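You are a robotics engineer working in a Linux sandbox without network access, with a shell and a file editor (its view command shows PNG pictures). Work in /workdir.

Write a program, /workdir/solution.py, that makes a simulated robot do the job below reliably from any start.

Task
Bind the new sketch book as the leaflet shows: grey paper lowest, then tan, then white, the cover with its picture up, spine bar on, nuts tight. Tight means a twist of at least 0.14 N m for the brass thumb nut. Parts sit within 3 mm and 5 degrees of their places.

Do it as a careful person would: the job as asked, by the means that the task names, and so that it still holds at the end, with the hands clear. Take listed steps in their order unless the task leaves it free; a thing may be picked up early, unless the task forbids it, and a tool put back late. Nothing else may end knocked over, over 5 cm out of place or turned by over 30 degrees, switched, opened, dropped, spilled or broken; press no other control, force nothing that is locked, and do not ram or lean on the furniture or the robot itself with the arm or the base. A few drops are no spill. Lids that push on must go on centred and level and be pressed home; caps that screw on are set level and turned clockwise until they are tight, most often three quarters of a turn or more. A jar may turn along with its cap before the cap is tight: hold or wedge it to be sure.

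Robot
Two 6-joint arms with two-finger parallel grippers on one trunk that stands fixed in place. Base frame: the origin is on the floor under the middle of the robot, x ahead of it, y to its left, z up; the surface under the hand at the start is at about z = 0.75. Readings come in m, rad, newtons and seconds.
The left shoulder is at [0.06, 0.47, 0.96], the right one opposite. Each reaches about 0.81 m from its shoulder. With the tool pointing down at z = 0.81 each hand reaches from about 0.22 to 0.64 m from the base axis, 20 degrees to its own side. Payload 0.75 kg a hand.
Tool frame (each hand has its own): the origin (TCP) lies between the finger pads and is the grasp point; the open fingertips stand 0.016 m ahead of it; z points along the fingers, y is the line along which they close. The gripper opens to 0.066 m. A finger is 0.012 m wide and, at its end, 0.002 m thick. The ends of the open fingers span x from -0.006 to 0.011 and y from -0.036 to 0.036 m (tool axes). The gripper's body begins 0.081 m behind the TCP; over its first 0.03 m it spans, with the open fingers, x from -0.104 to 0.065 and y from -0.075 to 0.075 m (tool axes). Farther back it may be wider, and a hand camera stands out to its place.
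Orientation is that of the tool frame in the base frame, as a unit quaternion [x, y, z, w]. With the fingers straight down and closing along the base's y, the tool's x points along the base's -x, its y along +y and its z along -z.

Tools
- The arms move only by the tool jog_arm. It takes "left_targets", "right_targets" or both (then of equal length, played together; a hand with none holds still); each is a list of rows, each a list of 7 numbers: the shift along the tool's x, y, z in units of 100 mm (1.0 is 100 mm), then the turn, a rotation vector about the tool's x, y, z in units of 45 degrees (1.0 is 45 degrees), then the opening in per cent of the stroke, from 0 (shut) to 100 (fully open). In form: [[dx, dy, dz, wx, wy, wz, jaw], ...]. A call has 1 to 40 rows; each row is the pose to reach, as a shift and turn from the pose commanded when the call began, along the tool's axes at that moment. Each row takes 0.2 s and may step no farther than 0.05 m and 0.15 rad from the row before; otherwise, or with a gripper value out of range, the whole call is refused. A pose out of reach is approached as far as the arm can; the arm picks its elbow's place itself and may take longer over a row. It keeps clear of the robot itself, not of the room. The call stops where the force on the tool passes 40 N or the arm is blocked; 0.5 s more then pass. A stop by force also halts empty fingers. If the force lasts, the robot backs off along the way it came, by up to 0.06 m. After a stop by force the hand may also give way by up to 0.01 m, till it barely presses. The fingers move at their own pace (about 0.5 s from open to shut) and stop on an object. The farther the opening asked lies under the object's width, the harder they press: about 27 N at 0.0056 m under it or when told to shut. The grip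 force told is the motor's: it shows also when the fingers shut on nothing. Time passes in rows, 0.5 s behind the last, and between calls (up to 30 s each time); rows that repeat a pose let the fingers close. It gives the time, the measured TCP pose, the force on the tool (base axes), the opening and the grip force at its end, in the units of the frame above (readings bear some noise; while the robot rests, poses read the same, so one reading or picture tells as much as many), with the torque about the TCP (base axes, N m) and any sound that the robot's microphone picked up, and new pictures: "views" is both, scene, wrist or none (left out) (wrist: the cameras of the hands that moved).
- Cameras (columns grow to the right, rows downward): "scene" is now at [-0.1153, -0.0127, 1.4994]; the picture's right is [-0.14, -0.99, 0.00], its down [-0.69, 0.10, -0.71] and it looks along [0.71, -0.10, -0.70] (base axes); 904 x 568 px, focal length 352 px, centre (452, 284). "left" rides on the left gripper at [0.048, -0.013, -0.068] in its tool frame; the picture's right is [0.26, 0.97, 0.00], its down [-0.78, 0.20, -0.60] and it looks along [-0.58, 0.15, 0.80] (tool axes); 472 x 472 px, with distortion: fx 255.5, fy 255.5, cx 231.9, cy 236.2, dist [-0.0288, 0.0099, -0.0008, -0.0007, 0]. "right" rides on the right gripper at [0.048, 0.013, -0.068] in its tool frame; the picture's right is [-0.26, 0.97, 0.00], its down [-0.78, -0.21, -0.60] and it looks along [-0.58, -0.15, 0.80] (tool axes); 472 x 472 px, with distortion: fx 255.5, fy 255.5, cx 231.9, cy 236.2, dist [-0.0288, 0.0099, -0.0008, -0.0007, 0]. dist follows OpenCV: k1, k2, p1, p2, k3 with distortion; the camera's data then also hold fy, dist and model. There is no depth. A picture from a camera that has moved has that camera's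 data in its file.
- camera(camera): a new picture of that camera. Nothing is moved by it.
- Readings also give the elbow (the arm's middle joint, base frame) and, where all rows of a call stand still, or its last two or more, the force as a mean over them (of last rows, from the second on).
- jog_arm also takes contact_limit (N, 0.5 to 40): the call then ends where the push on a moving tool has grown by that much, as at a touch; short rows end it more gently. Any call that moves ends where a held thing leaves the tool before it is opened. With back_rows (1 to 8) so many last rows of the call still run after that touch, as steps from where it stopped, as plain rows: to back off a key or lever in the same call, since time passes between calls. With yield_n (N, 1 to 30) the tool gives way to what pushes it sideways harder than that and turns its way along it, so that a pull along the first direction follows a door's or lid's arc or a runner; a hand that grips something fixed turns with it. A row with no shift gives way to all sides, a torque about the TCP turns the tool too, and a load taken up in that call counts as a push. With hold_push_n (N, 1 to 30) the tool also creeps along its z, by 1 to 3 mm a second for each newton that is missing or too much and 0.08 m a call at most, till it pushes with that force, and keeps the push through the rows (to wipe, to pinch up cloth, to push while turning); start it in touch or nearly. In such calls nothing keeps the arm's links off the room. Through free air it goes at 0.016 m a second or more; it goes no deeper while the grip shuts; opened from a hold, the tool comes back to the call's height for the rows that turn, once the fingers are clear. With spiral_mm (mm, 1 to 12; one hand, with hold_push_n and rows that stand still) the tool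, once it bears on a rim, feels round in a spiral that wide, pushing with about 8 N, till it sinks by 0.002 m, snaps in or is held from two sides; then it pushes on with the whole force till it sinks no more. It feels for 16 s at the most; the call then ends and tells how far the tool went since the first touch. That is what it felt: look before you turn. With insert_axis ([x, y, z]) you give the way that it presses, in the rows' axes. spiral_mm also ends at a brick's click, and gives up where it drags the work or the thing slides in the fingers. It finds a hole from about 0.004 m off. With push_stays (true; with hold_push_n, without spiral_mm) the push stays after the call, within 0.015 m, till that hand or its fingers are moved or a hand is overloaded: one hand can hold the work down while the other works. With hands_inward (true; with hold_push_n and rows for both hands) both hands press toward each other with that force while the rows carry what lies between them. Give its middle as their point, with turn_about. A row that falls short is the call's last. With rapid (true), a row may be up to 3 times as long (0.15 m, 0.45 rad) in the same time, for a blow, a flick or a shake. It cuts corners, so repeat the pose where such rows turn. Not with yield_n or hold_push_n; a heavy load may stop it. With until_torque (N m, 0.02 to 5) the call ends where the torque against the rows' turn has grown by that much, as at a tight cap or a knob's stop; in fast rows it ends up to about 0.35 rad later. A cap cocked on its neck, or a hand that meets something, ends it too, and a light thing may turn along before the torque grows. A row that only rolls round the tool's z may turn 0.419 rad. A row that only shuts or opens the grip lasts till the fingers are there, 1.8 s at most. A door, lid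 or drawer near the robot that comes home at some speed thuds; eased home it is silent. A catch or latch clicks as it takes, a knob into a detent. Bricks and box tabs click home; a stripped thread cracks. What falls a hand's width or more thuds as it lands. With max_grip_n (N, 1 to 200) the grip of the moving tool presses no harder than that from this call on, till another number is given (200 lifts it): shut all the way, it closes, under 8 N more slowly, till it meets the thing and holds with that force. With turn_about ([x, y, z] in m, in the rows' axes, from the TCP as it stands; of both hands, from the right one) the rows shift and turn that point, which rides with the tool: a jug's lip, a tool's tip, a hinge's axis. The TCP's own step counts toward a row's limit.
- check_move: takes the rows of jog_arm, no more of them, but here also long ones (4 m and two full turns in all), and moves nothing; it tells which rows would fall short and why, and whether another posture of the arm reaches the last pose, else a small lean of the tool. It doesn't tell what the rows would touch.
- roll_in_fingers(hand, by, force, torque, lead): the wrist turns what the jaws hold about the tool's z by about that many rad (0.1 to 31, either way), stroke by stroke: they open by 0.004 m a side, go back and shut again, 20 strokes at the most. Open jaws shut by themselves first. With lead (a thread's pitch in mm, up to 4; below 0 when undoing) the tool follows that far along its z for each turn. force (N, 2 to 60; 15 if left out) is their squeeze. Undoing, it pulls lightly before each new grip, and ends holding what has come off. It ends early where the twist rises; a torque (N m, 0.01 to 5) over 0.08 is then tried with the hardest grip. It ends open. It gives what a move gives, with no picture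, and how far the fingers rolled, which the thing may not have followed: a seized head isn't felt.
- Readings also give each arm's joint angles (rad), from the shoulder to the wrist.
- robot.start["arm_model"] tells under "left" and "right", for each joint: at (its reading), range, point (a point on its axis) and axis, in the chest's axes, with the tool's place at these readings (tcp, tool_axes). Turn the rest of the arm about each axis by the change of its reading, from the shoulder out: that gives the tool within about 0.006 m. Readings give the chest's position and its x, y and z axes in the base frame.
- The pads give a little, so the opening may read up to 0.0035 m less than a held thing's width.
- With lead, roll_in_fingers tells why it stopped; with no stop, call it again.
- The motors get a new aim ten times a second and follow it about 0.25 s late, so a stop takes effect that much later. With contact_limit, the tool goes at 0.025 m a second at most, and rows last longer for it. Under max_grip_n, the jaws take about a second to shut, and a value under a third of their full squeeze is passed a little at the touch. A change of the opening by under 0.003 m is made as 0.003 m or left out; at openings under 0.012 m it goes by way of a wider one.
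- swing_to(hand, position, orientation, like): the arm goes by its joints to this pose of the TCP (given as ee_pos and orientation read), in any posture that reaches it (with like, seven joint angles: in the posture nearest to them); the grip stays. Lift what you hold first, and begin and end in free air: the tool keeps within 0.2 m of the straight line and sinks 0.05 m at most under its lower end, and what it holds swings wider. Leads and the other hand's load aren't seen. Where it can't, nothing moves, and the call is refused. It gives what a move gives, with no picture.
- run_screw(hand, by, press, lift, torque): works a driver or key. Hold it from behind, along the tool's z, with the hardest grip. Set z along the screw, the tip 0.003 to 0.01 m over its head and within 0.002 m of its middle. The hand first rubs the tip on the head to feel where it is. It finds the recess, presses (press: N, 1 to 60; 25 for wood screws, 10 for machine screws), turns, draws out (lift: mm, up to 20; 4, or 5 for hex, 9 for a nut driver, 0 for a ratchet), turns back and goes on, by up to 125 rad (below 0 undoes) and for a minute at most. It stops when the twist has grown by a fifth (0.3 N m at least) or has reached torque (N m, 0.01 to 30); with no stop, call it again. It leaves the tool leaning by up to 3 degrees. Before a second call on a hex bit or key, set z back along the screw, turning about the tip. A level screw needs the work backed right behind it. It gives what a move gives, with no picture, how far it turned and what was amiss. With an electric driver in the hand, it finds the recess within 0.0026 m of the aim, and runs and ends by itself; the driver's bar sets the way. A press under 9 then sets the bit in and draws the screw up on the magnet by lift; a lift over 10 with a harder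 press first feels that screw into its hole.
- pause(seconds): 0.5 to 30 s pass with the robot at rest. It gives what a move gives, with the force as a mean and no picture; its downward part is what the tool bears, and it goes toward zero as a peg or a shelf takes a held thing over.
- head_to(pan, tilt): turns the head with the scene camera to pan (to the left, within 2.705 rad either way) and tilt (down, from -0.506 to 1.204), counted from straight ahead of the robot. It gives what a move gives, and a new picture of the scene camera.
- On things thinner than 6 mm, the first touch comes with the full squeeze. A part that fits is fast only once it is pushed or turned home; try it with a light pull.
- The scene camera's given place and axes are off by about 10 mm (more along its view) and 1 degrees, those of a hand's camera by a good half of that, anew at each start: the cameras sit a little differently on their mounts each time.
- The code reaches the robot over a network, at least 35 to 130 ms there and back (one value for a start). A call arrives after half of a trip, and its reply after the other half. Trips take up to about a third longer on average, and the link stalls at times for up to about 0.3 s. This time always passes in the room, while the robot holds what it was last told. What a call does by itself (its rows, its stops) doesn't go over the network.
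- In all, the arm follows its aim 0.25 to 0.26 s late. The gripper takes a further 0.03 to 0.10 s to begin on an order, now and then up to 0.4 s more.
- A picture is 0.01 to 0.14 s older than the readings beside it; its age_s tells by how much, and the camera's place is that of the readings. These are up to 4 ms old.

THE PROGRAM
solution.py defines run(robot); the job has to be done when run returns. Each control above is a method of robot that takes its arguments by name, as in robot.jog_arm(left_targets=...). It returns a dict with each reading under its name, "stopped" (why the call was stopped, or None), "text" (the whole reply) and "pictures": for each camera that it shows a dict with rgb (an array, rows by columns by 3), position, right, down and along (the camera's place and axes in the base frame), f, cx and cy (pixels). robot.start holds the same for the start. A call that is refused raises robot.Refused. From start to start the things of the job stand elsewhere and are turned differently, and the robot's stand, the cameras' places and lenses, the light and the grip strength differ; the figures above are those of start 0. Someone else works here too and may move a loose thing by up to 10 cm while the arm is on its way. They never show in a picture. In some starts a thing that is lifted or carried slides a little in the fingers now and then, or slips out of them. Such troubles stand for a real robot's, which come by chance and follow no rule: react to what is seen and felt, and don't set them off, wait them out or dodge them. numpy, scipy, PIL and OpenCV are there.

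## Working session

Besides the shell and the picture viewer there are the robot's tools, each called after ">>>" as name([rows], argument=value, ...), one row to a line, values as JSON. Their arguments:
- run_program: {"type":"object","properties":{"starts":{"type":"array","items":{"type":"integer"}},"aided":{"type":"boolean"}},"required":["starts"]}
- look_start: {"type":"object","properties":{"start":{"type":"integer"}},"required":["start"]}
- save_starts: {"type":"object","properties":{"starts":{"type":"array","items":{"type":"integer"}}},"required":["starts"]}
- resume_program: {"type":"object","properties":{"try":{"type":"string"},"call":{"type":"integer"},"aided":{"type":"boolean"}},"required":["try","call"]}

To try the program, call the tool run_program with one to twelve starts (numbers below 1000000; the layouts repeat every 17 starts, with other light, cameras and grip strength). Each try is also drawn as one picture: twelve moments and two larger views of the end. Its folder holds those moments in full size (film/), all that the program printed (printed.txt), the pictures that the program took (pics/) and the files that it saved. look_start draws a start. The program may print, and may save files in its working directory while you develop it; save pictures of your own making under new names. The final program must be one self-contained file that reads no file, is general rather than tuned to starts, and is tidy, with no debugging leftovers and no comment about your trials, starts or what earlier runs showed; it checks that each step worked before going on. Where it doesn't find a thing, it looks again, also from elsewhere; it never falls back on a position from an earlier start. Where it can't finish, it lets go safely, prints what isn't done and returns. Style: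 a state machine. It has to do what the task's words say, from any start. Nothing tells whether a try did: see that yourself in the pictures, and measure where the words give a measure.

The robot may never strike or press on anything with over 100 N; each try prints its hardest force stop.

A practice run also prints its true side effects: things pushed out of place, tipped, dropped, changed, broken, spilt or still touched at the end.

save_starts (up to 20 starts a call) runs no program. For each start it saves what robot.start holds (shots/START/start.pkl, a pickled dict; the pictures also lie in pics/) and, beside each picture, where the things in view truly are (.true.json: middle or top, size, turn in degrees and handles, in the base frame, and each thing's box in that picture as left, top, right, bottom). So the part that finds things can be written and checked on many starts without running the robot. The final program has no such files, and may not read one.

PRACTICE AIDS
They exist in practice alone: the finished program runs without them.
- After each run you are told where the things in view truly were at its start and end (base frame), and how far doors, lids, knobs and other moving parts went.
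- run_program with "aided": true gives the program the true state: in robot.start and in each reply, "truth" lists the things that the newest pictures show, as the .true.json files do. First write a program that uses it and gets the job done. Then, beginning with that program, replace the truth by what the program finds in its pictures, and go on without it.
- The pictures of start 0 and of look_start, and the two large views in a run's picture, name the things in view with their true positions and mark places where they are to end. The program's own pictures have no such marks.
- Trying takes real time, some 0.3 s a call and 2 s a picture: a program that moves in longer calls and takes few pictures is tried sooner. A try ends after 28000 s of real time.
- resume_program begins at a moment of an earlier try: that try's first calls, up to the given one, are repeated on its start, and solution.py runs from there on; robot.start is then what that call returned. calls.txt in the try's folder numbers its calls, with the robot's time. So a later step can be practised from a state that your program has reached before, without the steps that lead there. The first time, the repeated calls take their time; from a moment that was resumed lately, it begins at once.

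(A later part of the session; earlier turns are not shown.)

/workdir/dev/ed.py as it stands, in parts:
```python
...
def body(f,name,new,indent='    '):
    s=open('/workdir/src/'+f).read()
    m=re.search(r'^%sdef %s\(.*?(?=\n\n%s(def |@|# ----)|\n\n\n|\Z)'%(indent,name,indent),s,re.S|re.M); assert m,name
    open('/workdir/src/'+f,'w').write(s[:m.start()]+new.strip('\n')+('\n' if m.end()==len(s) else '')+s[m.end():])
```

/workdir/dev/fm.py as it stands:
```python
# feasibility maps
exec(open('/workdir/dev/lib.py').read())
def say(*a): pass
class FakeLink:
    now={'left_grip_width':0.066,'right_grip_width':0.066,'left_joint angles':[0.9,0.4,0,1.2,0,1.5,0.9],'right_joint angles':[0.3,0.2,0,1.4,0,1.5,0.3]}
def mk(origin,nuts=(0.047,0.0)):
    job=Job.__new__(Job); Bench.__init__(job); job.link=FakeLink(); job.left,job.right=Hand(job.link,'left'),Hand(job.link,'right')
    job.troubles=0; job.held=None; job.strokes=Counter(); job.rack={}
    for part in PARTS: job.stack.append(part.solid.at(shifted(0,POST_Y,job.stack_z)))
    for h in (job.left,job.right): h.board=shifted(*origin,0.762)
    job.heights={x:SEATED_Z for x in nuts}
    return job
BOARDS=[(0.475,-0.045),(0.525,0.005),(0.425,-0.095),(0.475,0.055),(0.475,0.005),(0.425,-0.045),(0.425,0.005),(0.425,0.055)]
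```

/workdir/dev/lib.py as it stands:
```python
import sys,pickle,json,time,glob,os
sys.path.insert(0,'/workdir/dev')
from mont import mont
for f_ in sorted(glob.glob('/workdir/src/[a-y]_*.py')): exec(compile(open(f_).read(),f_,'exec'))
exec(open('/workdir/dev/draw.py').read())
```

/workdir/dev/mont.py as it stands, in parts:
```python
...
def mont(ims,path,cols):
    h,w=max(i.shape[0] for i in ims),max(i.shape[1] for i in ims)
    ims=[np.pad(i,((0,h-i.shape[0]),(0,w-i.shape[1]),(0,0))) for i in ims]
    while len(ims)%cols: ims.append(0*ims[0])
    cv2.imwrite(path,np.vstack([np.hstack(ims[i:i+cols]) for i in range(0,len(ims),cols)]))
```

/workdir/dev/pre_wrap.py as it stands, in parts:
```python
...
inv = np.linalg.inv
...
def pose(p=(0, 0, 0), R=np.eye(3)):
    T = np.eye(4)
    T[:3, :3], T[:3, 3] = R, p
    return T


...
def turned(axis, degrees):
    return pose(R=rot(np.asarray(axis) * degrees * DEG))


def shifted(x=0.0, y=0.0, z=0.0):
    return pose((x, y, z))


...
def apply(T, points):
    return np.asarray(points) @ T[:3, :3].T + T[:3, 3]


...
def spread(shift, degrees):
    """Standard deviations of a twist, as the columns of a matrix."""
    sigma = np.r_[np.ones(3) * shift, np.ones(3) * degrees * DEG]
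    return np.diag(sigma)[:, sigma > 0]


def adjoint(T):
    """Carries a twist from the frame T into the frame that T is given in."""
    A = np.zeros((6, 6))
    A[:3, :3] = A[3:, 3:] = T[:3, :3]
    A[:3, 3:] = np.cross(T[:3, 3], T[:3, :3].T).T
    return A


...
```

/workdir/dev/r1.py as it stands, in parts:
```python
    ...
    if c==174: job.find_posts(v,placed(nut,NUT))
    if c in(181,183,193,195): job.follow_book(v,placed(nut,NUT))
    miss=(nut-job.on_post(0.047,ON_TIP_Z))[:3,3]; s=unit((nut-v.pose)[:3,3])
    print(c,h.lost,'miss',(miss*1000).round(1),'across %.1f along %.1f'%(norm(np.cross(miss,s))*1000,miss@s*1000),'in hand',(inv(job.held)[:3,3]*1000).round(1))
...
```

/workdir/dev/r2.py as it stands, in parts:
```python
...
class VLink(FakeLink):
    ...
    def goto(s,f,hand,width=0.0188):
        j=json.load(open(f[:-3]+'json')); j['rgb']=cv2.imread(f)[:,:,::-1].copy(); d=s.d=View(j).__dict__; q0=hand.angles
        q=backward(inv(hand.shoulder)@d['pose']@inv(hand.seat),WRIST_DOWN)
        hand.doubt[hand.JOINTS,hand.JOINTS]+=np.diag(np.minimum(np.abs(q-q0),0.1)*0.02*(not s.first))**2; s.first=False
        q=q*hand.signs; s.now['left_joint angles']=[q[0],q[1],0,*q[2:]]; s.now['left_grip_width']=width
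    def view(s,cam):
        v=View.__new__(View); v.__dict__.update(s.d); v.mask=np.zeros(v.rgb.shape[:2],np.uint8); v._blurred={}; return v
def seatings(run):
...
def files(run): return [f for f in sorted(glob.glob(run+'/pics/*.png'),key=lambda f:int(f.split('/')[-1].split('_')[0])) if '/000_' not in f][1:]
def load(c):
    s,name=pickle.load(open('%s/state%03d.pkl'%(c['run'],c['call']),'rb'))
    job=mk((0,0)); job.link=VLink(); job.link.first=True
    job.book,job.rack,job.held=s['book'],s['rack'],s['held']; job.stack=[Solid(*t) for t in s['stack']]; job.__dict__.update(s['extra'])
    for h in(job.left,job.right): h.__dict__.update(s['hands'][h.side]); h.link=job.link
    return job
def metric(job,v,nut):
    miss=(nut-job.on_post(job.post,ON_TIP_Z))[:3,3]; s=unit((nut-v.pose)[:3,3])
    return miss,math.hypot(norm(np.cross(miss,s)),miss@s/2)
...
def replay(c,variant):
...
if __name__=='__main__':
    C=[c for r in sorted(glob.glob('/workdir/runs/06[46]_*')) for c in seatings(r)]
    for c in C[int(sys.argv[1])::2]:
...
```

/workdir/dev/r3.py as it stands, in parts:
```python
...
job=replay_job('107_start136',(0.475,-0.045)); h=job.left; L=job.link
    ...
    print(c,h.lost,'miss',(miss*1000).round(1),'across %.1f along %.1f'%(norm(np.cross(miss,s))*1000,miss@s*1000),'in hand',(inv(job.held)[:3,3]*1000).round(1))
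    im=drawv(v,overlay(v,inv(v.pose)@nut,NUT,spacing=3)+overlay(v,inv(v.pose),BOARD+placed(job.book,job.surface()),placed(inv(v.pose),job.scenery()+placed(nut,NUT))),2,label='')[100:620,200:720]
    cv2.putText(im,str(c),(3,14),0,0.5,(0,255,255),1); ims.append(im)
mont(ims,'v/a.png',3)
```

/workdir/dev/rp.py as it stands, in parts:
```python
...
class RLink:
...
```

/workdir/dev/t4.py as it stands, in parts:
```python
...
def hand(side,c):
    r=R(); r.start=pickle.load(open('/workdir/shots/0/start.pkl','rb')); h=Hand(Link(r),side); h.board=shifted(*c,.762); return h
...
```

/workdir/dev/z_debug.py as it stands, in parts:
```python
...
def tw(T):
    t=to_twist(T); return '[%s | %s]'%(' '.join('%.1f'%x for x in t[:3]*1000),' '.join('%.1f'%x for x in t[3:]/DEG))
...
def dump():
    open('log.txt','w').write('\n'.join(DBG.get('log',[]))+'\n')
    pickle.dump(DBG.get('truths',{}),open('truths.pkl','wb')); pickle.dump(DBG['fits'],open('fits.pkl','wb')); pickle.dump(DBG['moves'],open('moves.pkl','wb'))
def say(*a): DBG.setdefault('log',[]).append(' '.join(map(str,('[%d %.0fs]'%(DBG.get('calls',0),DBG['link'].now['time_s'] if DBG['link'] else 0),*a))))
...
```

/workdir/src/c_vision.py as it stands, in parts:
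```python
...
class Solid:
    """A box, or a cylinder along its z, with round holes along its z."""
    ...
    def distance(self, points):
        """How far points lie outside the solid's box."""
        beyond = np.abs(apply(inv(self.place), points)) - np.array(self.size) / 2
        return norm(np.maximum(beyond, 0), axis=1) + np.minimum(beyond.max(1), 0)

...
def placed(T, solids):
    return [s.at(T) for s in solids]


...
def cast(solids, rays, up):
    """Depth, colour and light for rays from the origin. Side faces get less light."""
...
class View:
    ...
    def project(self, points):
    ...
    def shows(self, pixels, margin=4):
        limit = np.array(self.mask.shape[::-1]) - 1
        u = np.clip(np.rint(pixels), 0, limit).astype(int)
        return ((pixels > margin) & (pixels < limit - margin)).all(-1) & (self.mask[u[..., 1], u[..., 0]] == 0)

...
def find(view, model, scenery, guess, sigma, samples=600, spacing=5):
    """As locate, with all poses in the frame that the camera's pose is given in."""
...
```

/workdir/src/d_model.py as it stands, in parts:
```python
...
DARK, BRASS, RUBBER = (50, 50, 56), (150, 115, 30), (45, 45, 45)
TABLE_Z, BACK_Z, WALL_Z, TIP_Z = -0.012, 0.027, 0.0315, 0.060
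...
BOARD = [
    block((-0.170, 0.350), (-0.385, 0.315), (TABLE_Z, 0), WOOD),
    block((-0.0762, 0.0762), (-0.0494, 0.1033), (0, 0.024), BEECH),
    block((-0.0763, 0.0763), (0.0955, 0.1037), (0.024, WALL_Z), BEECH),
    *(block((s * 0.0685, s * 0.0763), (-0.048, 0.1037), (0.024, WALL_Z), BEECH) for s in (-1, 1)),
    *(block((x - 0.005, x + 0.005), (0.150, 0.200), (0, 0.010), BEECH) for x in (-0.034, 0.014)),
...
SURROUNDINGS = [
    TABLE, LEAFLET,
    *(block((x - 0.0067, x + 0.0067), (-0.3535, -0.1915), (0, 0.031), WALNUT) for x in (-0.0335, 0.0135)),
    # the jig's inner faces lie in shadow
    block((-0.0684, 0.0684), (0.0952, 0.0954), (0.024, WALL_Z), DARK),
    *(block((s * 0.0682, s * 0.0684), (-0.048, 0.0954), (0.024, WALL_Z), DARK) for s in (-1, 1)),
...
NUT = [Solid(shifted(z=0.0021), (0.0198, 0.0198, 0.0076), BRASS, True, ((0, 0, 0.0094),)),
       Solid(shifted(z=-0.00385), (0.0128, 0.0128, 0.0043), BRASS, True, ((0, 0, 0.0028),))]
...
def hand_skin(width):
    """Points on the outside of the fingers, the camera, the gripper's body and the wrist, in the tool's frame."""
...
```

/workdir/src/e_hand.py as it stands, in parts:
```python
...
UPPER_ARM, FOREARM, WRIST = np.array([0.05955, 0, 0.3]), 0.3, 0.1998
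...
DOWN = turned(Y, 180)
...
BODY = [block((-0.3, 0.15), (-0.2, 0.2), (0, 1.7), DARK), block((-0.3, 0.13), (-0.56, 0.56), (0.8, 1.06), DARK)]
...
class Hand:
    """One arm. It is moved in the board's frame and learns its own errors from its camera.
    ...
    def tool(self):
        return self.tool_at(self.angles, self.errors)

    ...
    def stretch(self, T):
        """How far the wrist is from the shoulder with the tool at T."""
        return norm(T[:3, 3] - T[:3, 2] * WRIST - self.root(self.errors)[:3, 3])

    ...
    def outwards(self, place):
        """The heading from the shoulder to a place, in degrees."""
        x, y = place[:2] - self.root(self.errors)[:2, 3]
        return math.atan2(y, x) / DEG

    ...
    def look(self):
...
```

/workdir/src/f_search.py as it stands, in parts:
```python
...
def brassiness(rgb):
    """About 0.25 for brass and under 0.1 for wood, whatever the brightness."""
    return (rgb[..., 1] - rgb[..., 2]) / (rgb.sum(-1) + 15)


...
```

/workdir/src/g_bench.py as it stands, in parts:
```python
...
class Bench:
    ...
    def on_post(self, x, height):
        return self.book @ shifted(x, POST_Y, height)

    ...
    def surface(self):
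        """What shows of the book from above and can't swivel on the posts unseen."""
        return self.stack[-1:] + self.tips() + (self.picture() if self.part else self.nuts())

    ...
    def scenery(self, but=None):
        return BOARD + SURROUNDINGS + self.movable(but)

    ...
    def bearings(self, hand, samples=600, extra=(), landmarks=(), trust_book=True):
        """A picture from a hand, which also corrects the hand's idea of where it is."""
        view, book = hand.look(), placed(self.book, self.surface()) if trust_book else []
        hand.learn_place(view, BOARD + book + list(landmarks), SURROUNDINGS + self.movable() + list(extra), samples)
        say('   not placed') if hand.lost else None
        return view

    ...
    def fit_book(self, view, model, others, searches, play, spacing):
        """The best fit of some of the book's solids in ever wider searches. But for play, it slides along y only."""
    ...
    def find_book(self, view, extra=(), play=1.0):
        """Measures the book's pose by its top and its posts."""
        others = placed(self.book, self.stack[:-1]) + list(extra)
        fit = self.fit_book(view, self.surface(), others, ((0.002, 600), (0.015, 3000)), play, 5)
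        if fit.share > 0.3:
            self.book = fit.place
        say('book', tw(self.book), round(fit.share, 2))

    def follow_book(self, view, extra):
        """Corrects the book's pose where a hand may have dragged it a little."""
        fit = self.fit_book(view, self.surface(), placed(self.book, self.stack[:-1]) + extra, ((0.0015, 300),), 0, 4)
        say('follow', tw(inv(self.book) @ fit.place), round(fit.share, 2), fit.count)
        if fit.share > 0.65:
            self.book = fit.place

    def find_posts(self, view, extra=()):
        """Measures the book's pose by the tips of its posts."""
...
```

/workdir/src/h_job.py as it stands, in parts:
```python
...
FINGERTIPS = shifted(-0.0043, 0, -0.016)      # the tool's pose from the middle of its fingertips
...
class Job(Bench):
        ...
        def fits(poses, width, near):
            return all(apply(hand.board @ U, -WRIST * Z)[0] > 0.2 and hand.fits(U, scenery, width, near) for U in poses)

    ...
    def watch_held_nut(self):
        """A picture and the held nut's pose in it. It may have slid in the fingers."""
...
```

View /workdir/v/a.png

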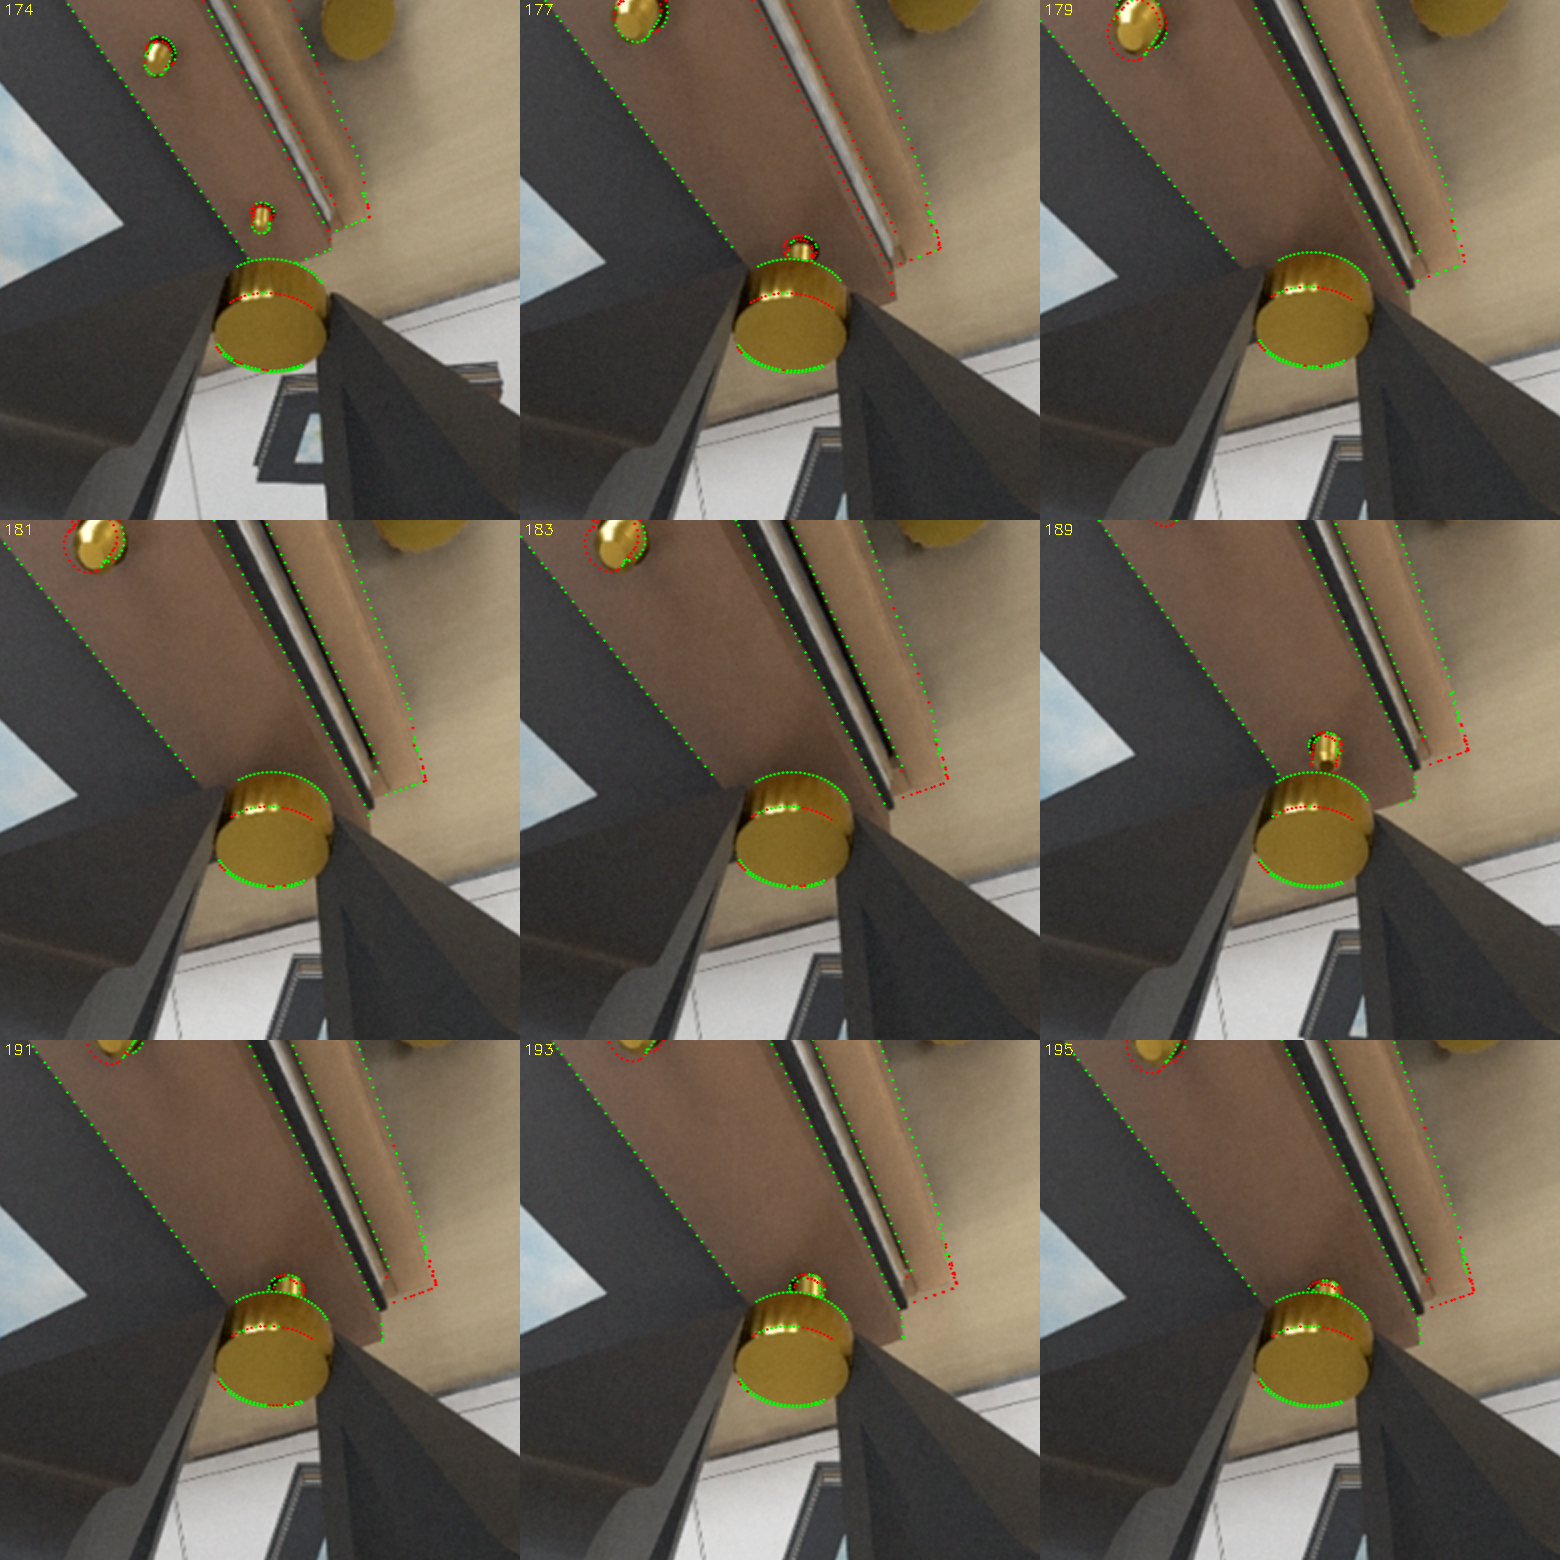

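```bash
cd /workdir; cat > dev/r4.py <<'E'
__name__='x'
exec(open('/workdir/dev/r2.py').read())
def step(job,kind,touched,npress,variant):
    h=job.left
    if variant and (touched or (variant==3 and kind!='over')):
        nut=placed(h.tool@inv(job.held),NUT)
        v=job.bearings(h,400,nut,trust_book=False)
        if variant==1: job.find_book(v,nut,play=0)
        else:
            fit=job.fit_book(v,job.surface(),placed(job.book,job.stack[:-1])+nut,((0.002,600),),0,4)
            if fit.share>0.4: job.book=fit.place
    v,nut=job.watch_held_nut()
    if kind=='over': job.find_posts(v,placed(nut,NUT))
    if variant==0 and kind=='press' and npress>0: job.follow_book(v,placed(nut,NUT))
    return metric(job,v,nut)
C=[c for r in sorted(glob.glob('/workdir/runs/06[46]_*')+glob.glob('/workdir/runs/057_*')) for c in seatings(r)]
out=[]
for c in C[int(sys.argv[1])::2]:
    out.append((c['run'][-8:],c['call'],c['next'],[replay(c,k) for k in range(4)]))
pickle.dump(out,open('/tmp/r4_%s.pkl'%sys.argv[1],'wb'))
E
time (python dev/r4.py 0 & python dev/r4.py 1; wait); python - <<'E'
import pickle,numpy as np
R=pickle.load(open('/tmp/r4_0.pkl','rb'))+pickle.load(open('/tmp/r4_1.pkl','rb'))
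M=[]
for run,call,nx,res in R:
    if nx=='turn_nut' and all(r and r.split()[-1][0].isdigit() for r in res):
        M.append([float(r.split()[-1].split('(')[0]) for r in res])
        if max(M[-1])>1.9: print(run,call,[r.split()[-1] for r in res])
M=np.array(M); print(len(M),M.mean(0),(M>1.6).sum(0),(M>2).sum(0))
E
```

```text
Still running in the background as job /tmp/bash_jobs.1000/da5090196bc0 (pid 27658).
```

```bash
cat /tmp/bash_jobs.1000/da5090196bc0/stdout /tmp/bash_jobs.1000/da5090196bc0/stderr | cut -c1-200
```

```text
_start59 203 ['1.2(z2,b-4.7)', '1.5(z2,b-5.1)', '0.9(z2,b-4.7)', '4.8(z2,b-4.5)']
_start77 430 ['1.6(z1,b2.0)', '12.5(z2,b13.2)', '12.1(z-2,b12.3)', '12.7(z-0,b12.4)']
start101 339 ['2.0(z3,b-1.0)', '1.4(z2,b0.0)', '1.4(z2,b0.0)', '1.3(z1,b0.1)']
start103 484 ['1.7(z1,b2.3)', '12.6(z1,b13.7)', '1.3(z0,b1.8)', '1.3(z1,b1.7)']
_start93 440 ['1.4(z0,b1.8)', '0.9(z0,b1.2)', '11.0(z0,b11.5)', '0.9(z0,b1.1)']
_start94 362 ['6.5(z10,b0.5)', '6.8(z9,b1.3)', '6.8(z9,b1.3)', '6.8(z9,b1.3)']
start106 498 ['0.9(z1,b0.6)', '0.8(z1,b-0.6)', '10.8(z0,b11.0)', '0.8(z1,b-0.5)']
start108 191 ['2.3(z3,b-3.4)', '1.3(z1,b-2.0)', '1.4(z2,b-2.2)', '0.6(z1,b-2.1)']
start108 447 ['1.2(z1,b0.1)', '11.1(z1,b10.7)', '11.1(z1,b10.7)', '0.9(z1,b-1.3)']
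start112 444 ['0.7(z0,b1.5)', '0.7(z0,b1.2)', '2.3(z0,b2.8)', '0.7(z0,b1.1)']
start113 393 ['6.9(z10,b0.7)', '7.0(z10,b1.7)', '7.0(z10,b1.7)', '7.0(z10,b1.7)']
_start70 553 ['4.9(z6,b0.1)', '5.0(z6,b0.8)', '5.0(z6,b0.8)', '5.0(z6,b0.8)']
_start74 529 ['1.5(z2,b2.0)', '2.0(z2,b2.6)', '1.6(z2,b2.1)', '2.0(z2,b2.6)']
start103 197 ['1.6(z2,b-1.1)', '2.1(z1,b0.4)', '2.2(z1,b0.4)', '2.1(z1,b0.4)']
_start94 253 ['6.1(z8,b-3.9)', '5.8(z7,b-3.6)', '5.8(z7,b-3.6)', '5.8(z7,b-3.6)']
_start98 506 ['2.2(z3,b1.2)', '2.3(z3,b1.2)', '2.3(z3,b1.2)', '2.0(z2,b1.2)']
start105 181 ['1.9(z3,b-5.5)', '2.7(z4,b-6.2)', '1.8(z3,b-6.3)', '2.4(z4,b-6.1)']
start107 405 ['2.3(z2,b2.1)', '1.1(z2,b0.0)', '1.1(z2,b0.0)', '0.9(z2,b0.1)']
start109 434 ['0.8(z1,b0.8)', '11.0(z1,b11.3)', '0.4(z1,b0.2)', '11.0(z1,b11.3)']
start111 200 ['2.4(z-3,b-0.4)', '2.6(z-3,b0.7)', '2.5(z-3,b-0.4)', '1.2(z1,b-1.4)']
start113 504 ['4.5(z6,b2.0)', '4.5(z6,b2.0)', '4.4(z6,b2.0)', '4.5(z6,b2.0)']
104 [1.25865385 1.66730769 1.61634615 1.42980769] [18 17 17 14] [ 9 13 13 10]

real	10m1.034s
user	18m44.895s
sys	0m13.066s
```

```bash
cd /workdir; cat > dev/r5.py <<'E'
__name__='x'
exec(open('/workdir/dev/r2.py').read())
def follow(job,view,extra,bias):
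    sigma=adjoint(job.on_post(job.post,TIP_Z))@spread(0.0015,0.3)
    def merit(dy):
        book=shifted(y=dy)@job.book
        return find(view,BOARD+placed(book,job.surface()),SURROUNDINGS+placed(book,job.stack[:-1])+extra,np.eye(4),sigma,300).merit-bias*abs(dy)
    job.book=shifted(y=max(np.arange(-3,4)*0.001,key=merit))@job.book
def step(job,kind,touched,npress,variant):
    h=job.left
    if variant and touched: follow(job,h.look(),placed(h.tool@inv(job.held),NUT),30)
    v,nut=job.watch_held_nut()
    if kind=='over': job.find_posts(v,placed(nut,NUT))
    if kind=='press' and npress>0 and variant==0: job.follow_book(v,placed(nut,NUT))
    return metric(job,v,nut)
if len(sys.argv)>1:
  R=pickle.load(open('/tmp/r4_%s.pkl'%sys.argv[1],'rb'))
  C=[c for r in sorted(glob.glob('/workdir/runs/06[46]_*')+glob.glob('/workdir/runs/057_*')) for c in seatings(r)]
  out=[]
  for c,r in zip(C[int(sys.argv[1])::2],R): out.append((*r[:3],[r[3][0],replay(c,4)]))
  pickle.dump(out,open('/tmp/r5_%s.pkl'%sys.argv[1],'wb'))
E
python - <<'E'
s=open('dev/r1.py').read()
s=s.replace("    v,nut=job.watch_held_nut()\n","""    if c>=179: follow(job,h.look(),placed(h.tool@inv(job.held),NUT),30); print(job.book[1,3])
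    v,nut=job.watch_held_nut()
""").replace("    if c in(181,183,193,195): job.follow_book(v,placed(nut,NUT))\n","")
f=open('dev/r5.py').read(); f=f[f.index('def follow'):f.index('def step')]
s=s.replace("ims=[]\n","ims=[]\n"+f)
open('dev/r3.py','w').write(s)
E
python dev/r3.py | grep -v slid | tail -16;  time (python dev/r5.py 0 & python dev/r5.py 1; wait); python - <<'E'
import pickle,numpy as np
R=pickle.load(open('/tmp/r5_0.pkl','rb'))+pickle.load(open('/tmp/r5_1.pkl','rb'))
M=[]
for run,call,nx,res in R:
    if nx=='turn_nut' and all(r and r.split()[-1][0].isdigit() for r in res):
        M.append([float(r.split()[-1].split('(')[0]) for r in res])
        if max(M[-1])>1.6 and min(M[-1])<4: print(run,call,[r.split()[-1] for r in res])
M=np.array(M); M=M[M.min(1)<4]; print(len(M),M.mean(0),(M>1.6).sum(0),(M>2).sum(0))
E
```

```text
174 0 miss [-16.6  15.9  51.2] across 20.2 along -52.4 in hand [ 4.6 -0.3 12.7]
177 0 miss [-1.5 -0.   7.6] across 4.5 along -6.3 in hand [ 5.  -0.2 12.3]
-0.001009687323033164
179 0 miss [-2.   1.8  0.7] across 1.5 along -2.4 in hand [ 6.5 -0.4 12.3]
-0.001009687323033164
181 0 miss [-2.   1.4  0.2] across 1.6 along -1.8 in hand [ 6.4 -0.4 12.3]
-0.001009687323033164
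183 0 miss [-0.9  0.8 -0.8] across 1.4 along -0.2 in hand [ 6.2 -0.3 12.5]
-0.001009687323033164
189 0 miss [-0.1 -1.  10.5] across 7.6 along -7.3 in hand [ 6.  -0.3 12. ]
-0.001009687323033164
191 0 miss [ 0.5 -1.8  2.2] across 2.8 along -0.6 in hand [ 5.9 -0.3 12.5]
-0.001009687323033164
193 0 miss [ 1.2 -2.2  2. ] across 3.2 along 0.1 in hand [ 5.8 -0.2 12.6]
-0.001009687323033164
195 0 miss [-0.6 -1.1  2.2] across 2.0 along -1.6 in hand [ 6.1 -0.3 12.3]
start101 339 ['2.0(z3,b-1.0)', '1.4(z2,b-0.0)']
start102 400 ['1.7(z0,b-0.1)', '1.7(z0,b-0.1)']
start103 306 ['1.6(z2,b0.7)', '2.2(z0,b1.7)']
start103 484 ['1.7(z1,b2.3)', '1.3(z1,b1.3)']
start107 301 ['1.8(z1,b0.9)', '1.0(z1,b1.9)']
start108 191 ['2.3(z3,b-3.4)', '1.2(z1,b-2.0)']
_start70 170 ['1.7(z-3,b0.2)', '2.0(z-1,b1.2)']
start101 224 ['1.7(z2,b-0.5)', '0.4(z0,b0.5)']
start103 197 ['1.6(z2,b-1.1)', '2.5(z0,b0.9)']
_start94 477 ['1.7(z0,b2.3)', '1.7(z0,b2.3)']
_start98 506 ['2.2(z3,b1.2)', '2.3(z3,b1.4)']
start105 181 ['1.9(z3,b-5.5)', '1.2(z-1,b-4.5)']
start106 393 ['1.9(z1,b0.5)', '1.4(z2,b-0.5)']
start107 405 ['2.3(z2,b2.1)', '1.3(z2,b1.1)']
start111 200 ['2.4(z-3,b-0.4)', '2.8(z-3,b-1.4)']
start111 449 ['0.2(z-0,b0.5)', '2.5(z-0,b2.5)']
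99 [1.03030303 1.03030303] [13  8] [4 5]
real	4m21.324s
user	7m50.619s
sys	0m3.036s
```

```bash
cd /workdir; cat > dev/r6.py <<'E'
__name__='x'
exec(open('/workdir/dev/r2.py').read())
def post_shows(view,nut):
    grid=np.stack(np.meshgrid(*[np.linspace(-0.01,0.01,41)]*2,[-0.0113]),-1).reshape(41,41,3)
    seen=apply(inv(view.pose)@pose(nut[:3,3]),grid); pixels=view.project(seen)
    hull=[Solid(shifted(z=0.0021),(0.021,0.021,0.0086),BRASS,True),Solid(shifted(z=-0.006),(0.0062,0.0062,0.012),BRASS,True)]
    free=(cast(placed(inv(view.pose)@nut,hull),seen.reshape(-1,3),Z)[0]>1).reshape(41,41)&view.shows(pixels)
    rgb=cv2.remap(view.rgb.astype(np.float32),pixels.astype(np.float32),None,cv2.INTER_LINEAR)
    return ((brassiness(rgb)>0.15)&free).sum()*0.25
OUT=[]
def replay(c):
    job=load(c); res=[]
    for kind,n,l in c['seq']:
        if kind!='press' and kind!='over': continue
        job.link.goto(files(c['run'])[n-1],job.left); v=job.left.look()
        fit=find(v,NUT,job.scenery(),job.left.tool@inv(job.held),spread([0.0015,0.0015,0.001],0),300,3); job.held=inv(fit.place)@job.left.tool
        if kind=='over': continue
        a=post_shows(v,fit.place); res.append(a)
        u=v.project((inv(v.pose)@fit.place)[:3,3]).astype(int); im=cv2.resize(v.rgb[u[1]-60:u[1]+20,u[0]-40:u[0]+40,::-1],None,fx=2,fy=2)
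        cv2.putText(im,'%.0f %s'%(a,c['run'][-3:]),(3,14),0,0.5,(0,255,255),1); OUT.append([a,False,im])
    if res and c['next']=='turn_nut' and c['seq'][-1][0]=='press': OUT[-1][1]=True
C=[c for r in sorted(glob.glob('/workdir/runs/06[46]_*')+glob.glob('/workdir/runs/057_*')) for c in seatings(r)]
if len(sys.argv)>1:
    for c in C: replay(c)
    print('accepted',sorted(a for a,ok,_ in OUT if ok)[-25:]); print('others',sorted(a for a,ok,_ in OUT if not ok))
    A=sorted([o for o in OUT if o[1]],key=lambda o:-o[0])[:18]; B=sorted([o for o in OUT if not o[1]],key=lambda o:-o[0])[:27]
    mont([o[2] for o in A+B],'v/a.png',9)
E
python - <<'E'
s=open('dev/r1.py').read()
f=open('dev/r6.py').read(); f=f[f.index('def post_shows'):f.index('OUT=[]')]
s=s.replace("ims=[]\n","ims=[]\n"+f).replace("    im=drawv","    print('shows',post_shows(v,nut))\n    im=drawv").replace("mont(ims","#")
open('dev/r3.py','w').write(s)
E
python dev/r3.py | grep shows | tr '\n' ' '; time python dev/r6.py 1
```

```text
shows 8.5 shows 16.25 shows 0.0 shows 0.0 shows 0.0 shows 37.25 shows 16.75 shows 19.5 shows 11.0 accepted [np.float64(0.0), np.float64(0.0), np.float64(0.0), np.float64(0.0), np.float64(0.0), np.float64(0.0), np.float64(0.0), np.float64(0.0), np.float64(0.0), np.float64(0.0), np.float64(0.0), np.float64(0.0), np.float64(0.0), np.float64(0.0), np.float64(0.25), np.float64(0.5), np.float64(0.75), np.float64(0.75), np.float64(1.0), np.float64(1.25), np.float64(5.0), np.float64(8.75), np.float64(9.25), np.float64(12.5), np.float64(13.0)]
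others [np.float64(0.0), np.float64(0.0), np.float64(0.0), np.float64(0.0), np.float64(0.0), np.float64(0.0), np.float64(0.0), np.float64(0.0), np.float64(0.0), np.float64(0.0), np.float64(0.0), np.float64(0.0), np.float64(0.0), np.float64(0.0), np.float64(0.0), np.float64(0.0), np.float64(0.0), np.float64(0.0), np.float64(0.0), np.float64(0.0), np.float64(0.0), np.float64(0.0), np.float64(0.0), np.float64(0.0), np.float64(0.0), np.float64(0.0), np.float64(0.0), np.float64(0.0), np.float64(0.0), np.float64(0.0), np.float64(0.0), np.float64(0.0), np.float64(0.0), np.float64(0.0), np.float64(0.0), np.float64(0.0), np.float64(0.0), np.float64(0.0), np.float64(0.0), np.float64(0.0), np.float64(0.25), np.float64(0.5), np.float64(0.75), np.float64(1.5), np.float64(2.75), np.float64(3.0), np.float64(3.25), np.float64(5.75), np.float64(6.0), np.float64(7.0), np.float64(10.75), np.float64(11.0), np.float64(11.25), np.float64(16.75), np.float64(26.25), np.float64(28.5), np.float64(44.0), np.float64(48.0)]
real	0m40.915s
user	0m40.015s
sys	0m0.898s
```

View /workdir/v/a.png

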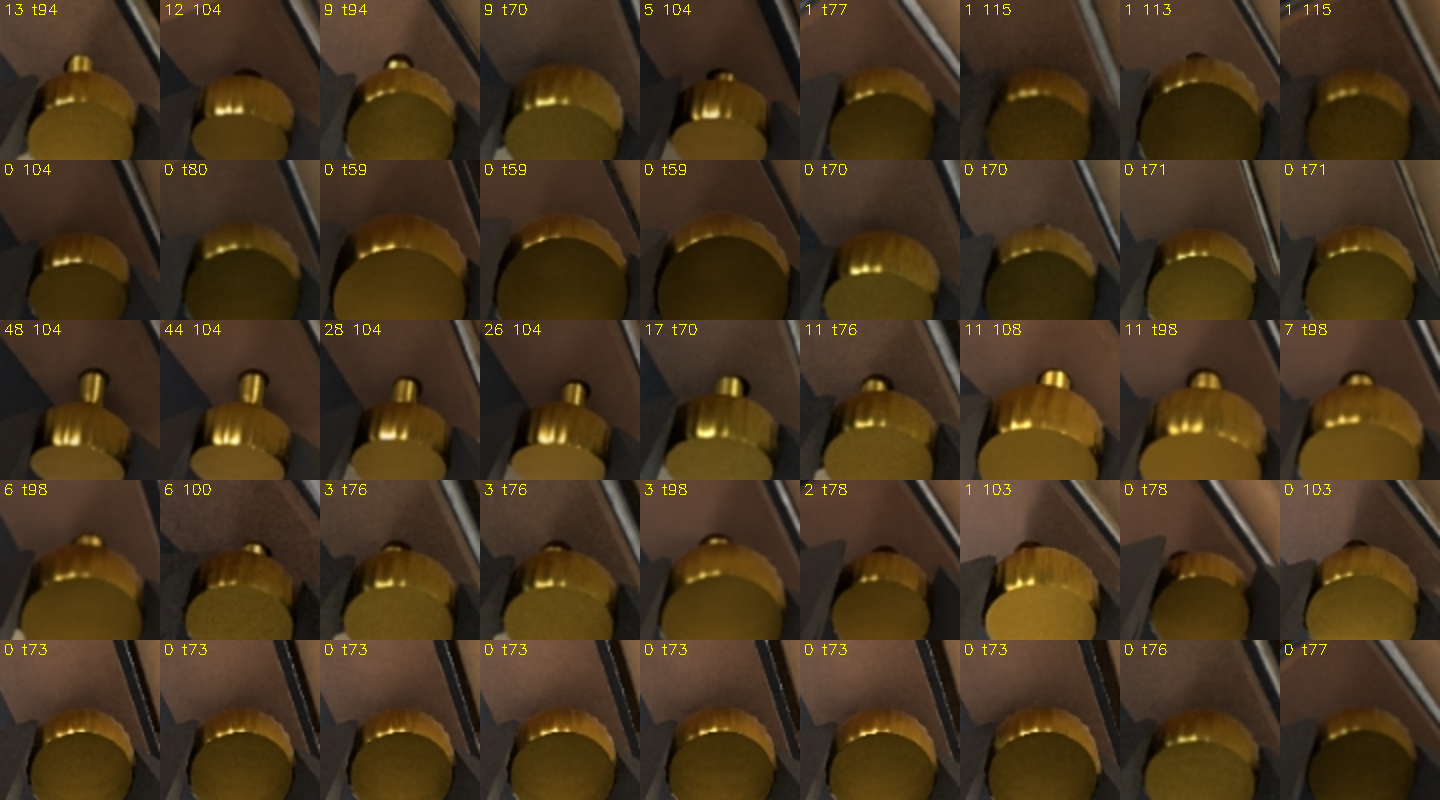

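```bash
cd /workdir; cp -r src src_old13; cat > dev/e1.py <<'E'
exec(open('dev/ed.py').read())
body('g_bench.py','follow_book','''    def follow_book(self, view, extra):
        """Corrects the book's place where a hand may have dragged it, by how well it and the jig fit together."""
        def merit(dy):
            book = shifted(y=dy) @ self.book
            others = SURROUNDINGS + placed(book, self.stack[:-1]) + extra
            return find(view, BOARD + placed(book, self.surface()), others, np.eye(4), sigma, 300).merit - 60 * abs(dy)

        sigma = adjoint(self.on_post(self.post, TIP_Z)) @ spread(0.0015, 0.3)
        self.book = shifted(y=max(np.arange(-3, 4) * 0.001, key=merit)) @ self.book
        say('follow', tw(self.book))
''')
E
python dev/e1.py; cat dev/ed.py; sed -i 's/NUT),30)/NUT),60)/' dev/r5.py; sed -i 's/for c,r in zip(C\[int(sys.argv\[1\])::2\],R): out/for c,r in zip(C[int(sys.argv[1])::2],R):\n    if r[1] in (339,400,306,484,301,191,170,224,197,477,506,181,393,405,200,449): out/' dev/r5.py; python dev/r5.py 0 & python dev/r5.py 1; wait; python - <<'E'
import pickle,numpy as np
R=pickle.load(open('/tmp/r5_0.pkl','rb'))+pickle.load(open('/tmp/r5_1.pkl','rb'))
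for run,call,nx,res in R: print(run,call,[r.split()[-1] for r in res])
E
```

```text
import re
def sub(f,a,b,n=1):
    s=open('/workdir/src/'+f).read(); assert s.count(a)>=1,(f,a); assert n!=1 or s.count(a)==1,(f,a,s.count(a)); open('/workdir/src/'+f,'w').write(s.replace(a,b))
def body(f,name,new,indent='    '):
    s=open('/workdir/src/'+f).read()
    m=re.search(r'^%sdef %s\(.*?(?=\n\n%s(def |@|# ----)|\n\n\n|\Z)'%(indent,name,indent),s,re.S|re.M); assert m,name
    open('/workdir/src/'+f,'w').write(s[:m.start()]+new.strip('\n')+('\n' if m.end()==len(s) else '')+s[m.end():])
_start75 200 ['0.5(z0,b-3.7)', '0.5(z0,b-3.7)']
start101 339 ['2.0(z3,b-1.0)', '1.4(z2,b-0.0)']
start102 400 ['1.7(z0,b-0.1)', '1.7(z0,b-0.1)']
start103 306 ['1.6(z2,b0.7)', '2.2(z0,b1.7)']
start103 484 ['1.7(z1,b2.3)', '1.3(z1,b1.3)']
_start95 449 ['0.4(z0,b0.3)', '0.4(z0,b0.3)']
_start99 200 ['1.1(z2,b-4.8)', '1.1(z2,b-4.8)']
start107 301 ['1.8(z1,b0.9)', '1.0(z1,b1.9)']
start108 191 ['2.3(z3,b-3.4)', '1.2(z1,b-2.0)']
start110 191 ['0.7(z1,b-4.2)', '0.7(z1,b-4.2)']
start111 306 ['0.7(z-1,b0.6)', '0.7(z-1,b0.6)']
start113 393 ['6.9(z10,b0.7)', '7.0(z10,b1.7)']
_start70 170 ['1.7(z-3,b0.2)', '2.0(z-1,b1.2)']
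_start80 170 ['1.3(z0,b0.2)', '1.3(z0,b0.2)']
start101 224 ['1.7(z2,b-0.5)', '0.4(z0,b0.5)']
start103 197 ['1.6(z2,b-1.1)', '1.6(z2,b-1.1)']
_start94 477 ['1.7(z0,b2.3)', '1.7(z0,b2.3)']
_start98 506 ['2.2(z3,b1.2)', '2.3(z3,b1.4)']
start105 181 ['1.9(z3,b-5.5)', '1.2(z-1,b-4.5)']
start106 393 ['1.9(z1,b0.5)', '1.9(z1,b0.5)']
start107 405 ['2.3(z2,b2.1)', '2.3(z2,b2.1)']
start111 200 ['2.4(z-3,b-0.4)', '2.8(z-3,b-1.4)']
start111 449 ['0.2(z-0,b0.5)', '0.2(z-0,b0.5)']
```

```bash
cd /workdir; cat > dev/r7.py <<'E'
exec(open('/workdir/dev/rp.py').read())
L=RLink('107_start133'); h=Hand(L,'left')
for c in (172,174,341,343,346):
    L.goto(c,h,0.034); T=h.tool
    for U in ([T,T@shifted(z=0.008)] if c==174 else [T]):
        P=apply(U,hand_skin(0.034)); k=P[:,0].argmin()
        print(c,'tcp',U[:3,3].round(3),'z',U[:3,2].round(2),'x',U[:3,0].round(2),'nearest',P[k].round(3),[round(s.distance(P).min(),3) for s in BODY],'wrist',apply(U,-WRIST*Z).round(3))
E
python dev/r7.py; grep -rn "robot's body" runs/*/printed.txt runs/*/log.txt 2>/dev/null | cut -c1-60 | head
```

```text
172 tcp [0.275 0.309 0.811] z [ 0.6  -0.07 -0.8 ] x [-0.79  0.11 -0.61] nearest [0.094 0.29  0.978] [np.float64(0.05), np.float64(-0.036)] wrist [0.154 0.323 0.97 ]
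174 tcp [0.275 0.309 0.811] z [ 0.6  -0.07 -0.8 ] x [-0.79  0.11 -0.61] nearest [0.093 0.291 0.977] [np.float64(0.05), np.float64(-0.037)] wrist [0.154 0.323 0.97 ]
174 tcp [0.28  0.309 0.805] z [ 0.6  -0.07 -0.8 ] x [-0.79  0.11 -0.61] nearest [0.098 0.29  0.971] [np.float64(0.051), np.float64(-0.032)] wrist [0.159 0.322 0.964]
341 tcp [0.277 0.31  0.807] z [ 0.57 -0.07 -0.82] x [-0.81  0.12 -0.58] nearest [0.102 0.292 0.98 ] [np.float64(0.053), np.float64(-0.028)] wrist [0.162 0.324 0.971]
343 tcp [0.287 0.311 0.779] z [ 0.57 -0.07 -0.82] x [-0.81  0.13 -0.57] nearest [0.113 0.292 0.952] [np.float64(0.058), np.float64(-0.017)] wrist [0.174 0.324 0.943]
346 tcp [0.295 0.308 0.774] z [ 0.58 -0.07 -0.81] x [-0.8   0.11 -0.58] nearest [0.118 0.29  0.945] [np.float64(0.06), np.float64(-0.012)] wrist [0.179 0.322 0.936]
runs/060_start84/printed.txt:3:[[0, -0.1, 0, 0, 0, 0, 0]] ri
runs/060_start84/printed.txt:5:[[0, -0.3, 0, 0, 0, 0, 0]] ri
runs/061_start84/printed.txt:18:right hand out of reach, app
runs/061_start84/printed.txt:24:(0, 0, 0, 0, 0) dz -11.6 tcp
runs/061_start84/printed.txt:25:(0.02, 0, 0, 0, 0) dz -25.6 
runs/061_start84/printed.txt:26:(0.04, 0, 0, 0, 0) dz -53.8 
runs/061_start84/printed.txt:28:(-0.02, 0, 0, 0, 0) dz -11.6
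runs/061_start84/printed.txt:29:(0, -0.1, 0, 0, 0) dz -14.7 
runs/061_start84/printed.txt:30:(0, 0.05, 0, 0, 0) dz -8.4 t
runs/061_start84/printed.txt:31:(0, 0, 3, 0, 0) dz -20.9 tcp
```

```bash
cd /workdir; cat > dev/fm2.py <<'E'
exec(open('/workdir/dev/fm.py').read())
REACH=float(sys.argv[3])
def least(job,hand,p):
    obs=job.scenery()
    for pitch in range(0,61,5):
        for turn in sorted(range(-60,61,10),key=abs):
            for roll in range(-160,181,20):
                T=pose(p)@turned(Z,hand.outwards(p)+turn)@turned(Y,-pitch)@turned(Z,roll)@DOWN@FINGERTIPS
                if hand.stretch(T)<REACH and hand.fits(T,obs,0): return pitch
    return '-'
xs=(0.088,0.10,0.11,0.12,0.13,0.143)
for o in BOARDS[int(sys.argv[1]):int(sys.argv[2])]:
    job=mk(o); print(o)
    for y in (0.07,0.05,0.03,0.01,-0.01,-0.03,-0.05):
        print('%6.2f'%y,'  |  '.join(' '.join('%3s'%least(job,job.left,np.array([x,y,z])) for x in xs) for z in (0.007,0.012)),flush=True)
E
python dev/fm2.py 0 2 0.6 > /tmp/a.txt & python dev/fm2.py 3 5 0.6 > /tmp/b.txt; wait; cat /tmp/a.txt /tmp/b.txt
```

```text
(0.475, -0.045)
  0.07   -   -  30  30  30  35  |    -  25  25  30  30  35
  0.05   -   -   -  45  50   -  |    -   -  35  35  35  45
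  0.03   -   -   -   -   -   -  |    -   -   -   -   -   -
  0.01   -   -   -   -   -   -  |    -   -   -   -   -   -
 -0.01   -   -   -   -   -   -  |    -   -   -   -   -   -
 -0.03   -   -   -   -   -   -  |    -   -   -   -   -   -
 -0.05   -   -   -   -   -   -  |    -   -   -   -   -   -
(0.525, 0.005)
  0.07   -   -  40  40  40  45  |    -  30  30  35  35  40
  0.05   -   -   -   -   -   -  |    -   -   -   -   -   -
  0.03   -   -   -   -   -   -  |    -   -   -   -   -   -
  0.01   -   -   -   -   -   -  |    -   -   -   -   -   -
 -0.01   -   -   -   -   -   -  |    -   -   -   -   -   -
 -0.03   -   -   -   -   -   -  |    -   -   -   -   -   -
 -0.05   -   -   -   -   -   -  |    -   -   -   -   -   -
(0.475, 0.055)
  0.07   -   5  10  10  15  15  |    -   5  10  10  15  15
  0.05   -  10  10  15  15  20  |   15  10  10  15  15  20
  0.03   -  15  15  20  20  25  |    -  15  15  20  20  25
  0.01   -  15  20  20  25  25  |    -  15  20  20  25  25
 -0.01   -  20  25  25  30  30  |    -  20  20  25  30  30
 -0.03   -   -  30  30  30   -  |    -  25  25  30  30  35
 -0.05   -   -   -   -   -   -  |    -   -  30  35  35   -
(0.475, 0.005)
  0.07   -  15  15  20  20  25  |    -  15  15  20  20  25
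  0.05   -  20  20  25  25  30  |    -  20  20  25  25  30
  0.03   -   -  25  35   -   -  |    -  20  25  25  30   -
  0.01   -   -   -   -   -   -  |    -   -   -   -   -   -
 -0.01   -   -   -   -   -   -  |    -   -   -   -   -   -
 -0.03   -   -   -   -   -   -  |    -   -   -   -   -   -
 -0.05   -   -   -   -   -   -  |    -   -   -   -   -   -
```

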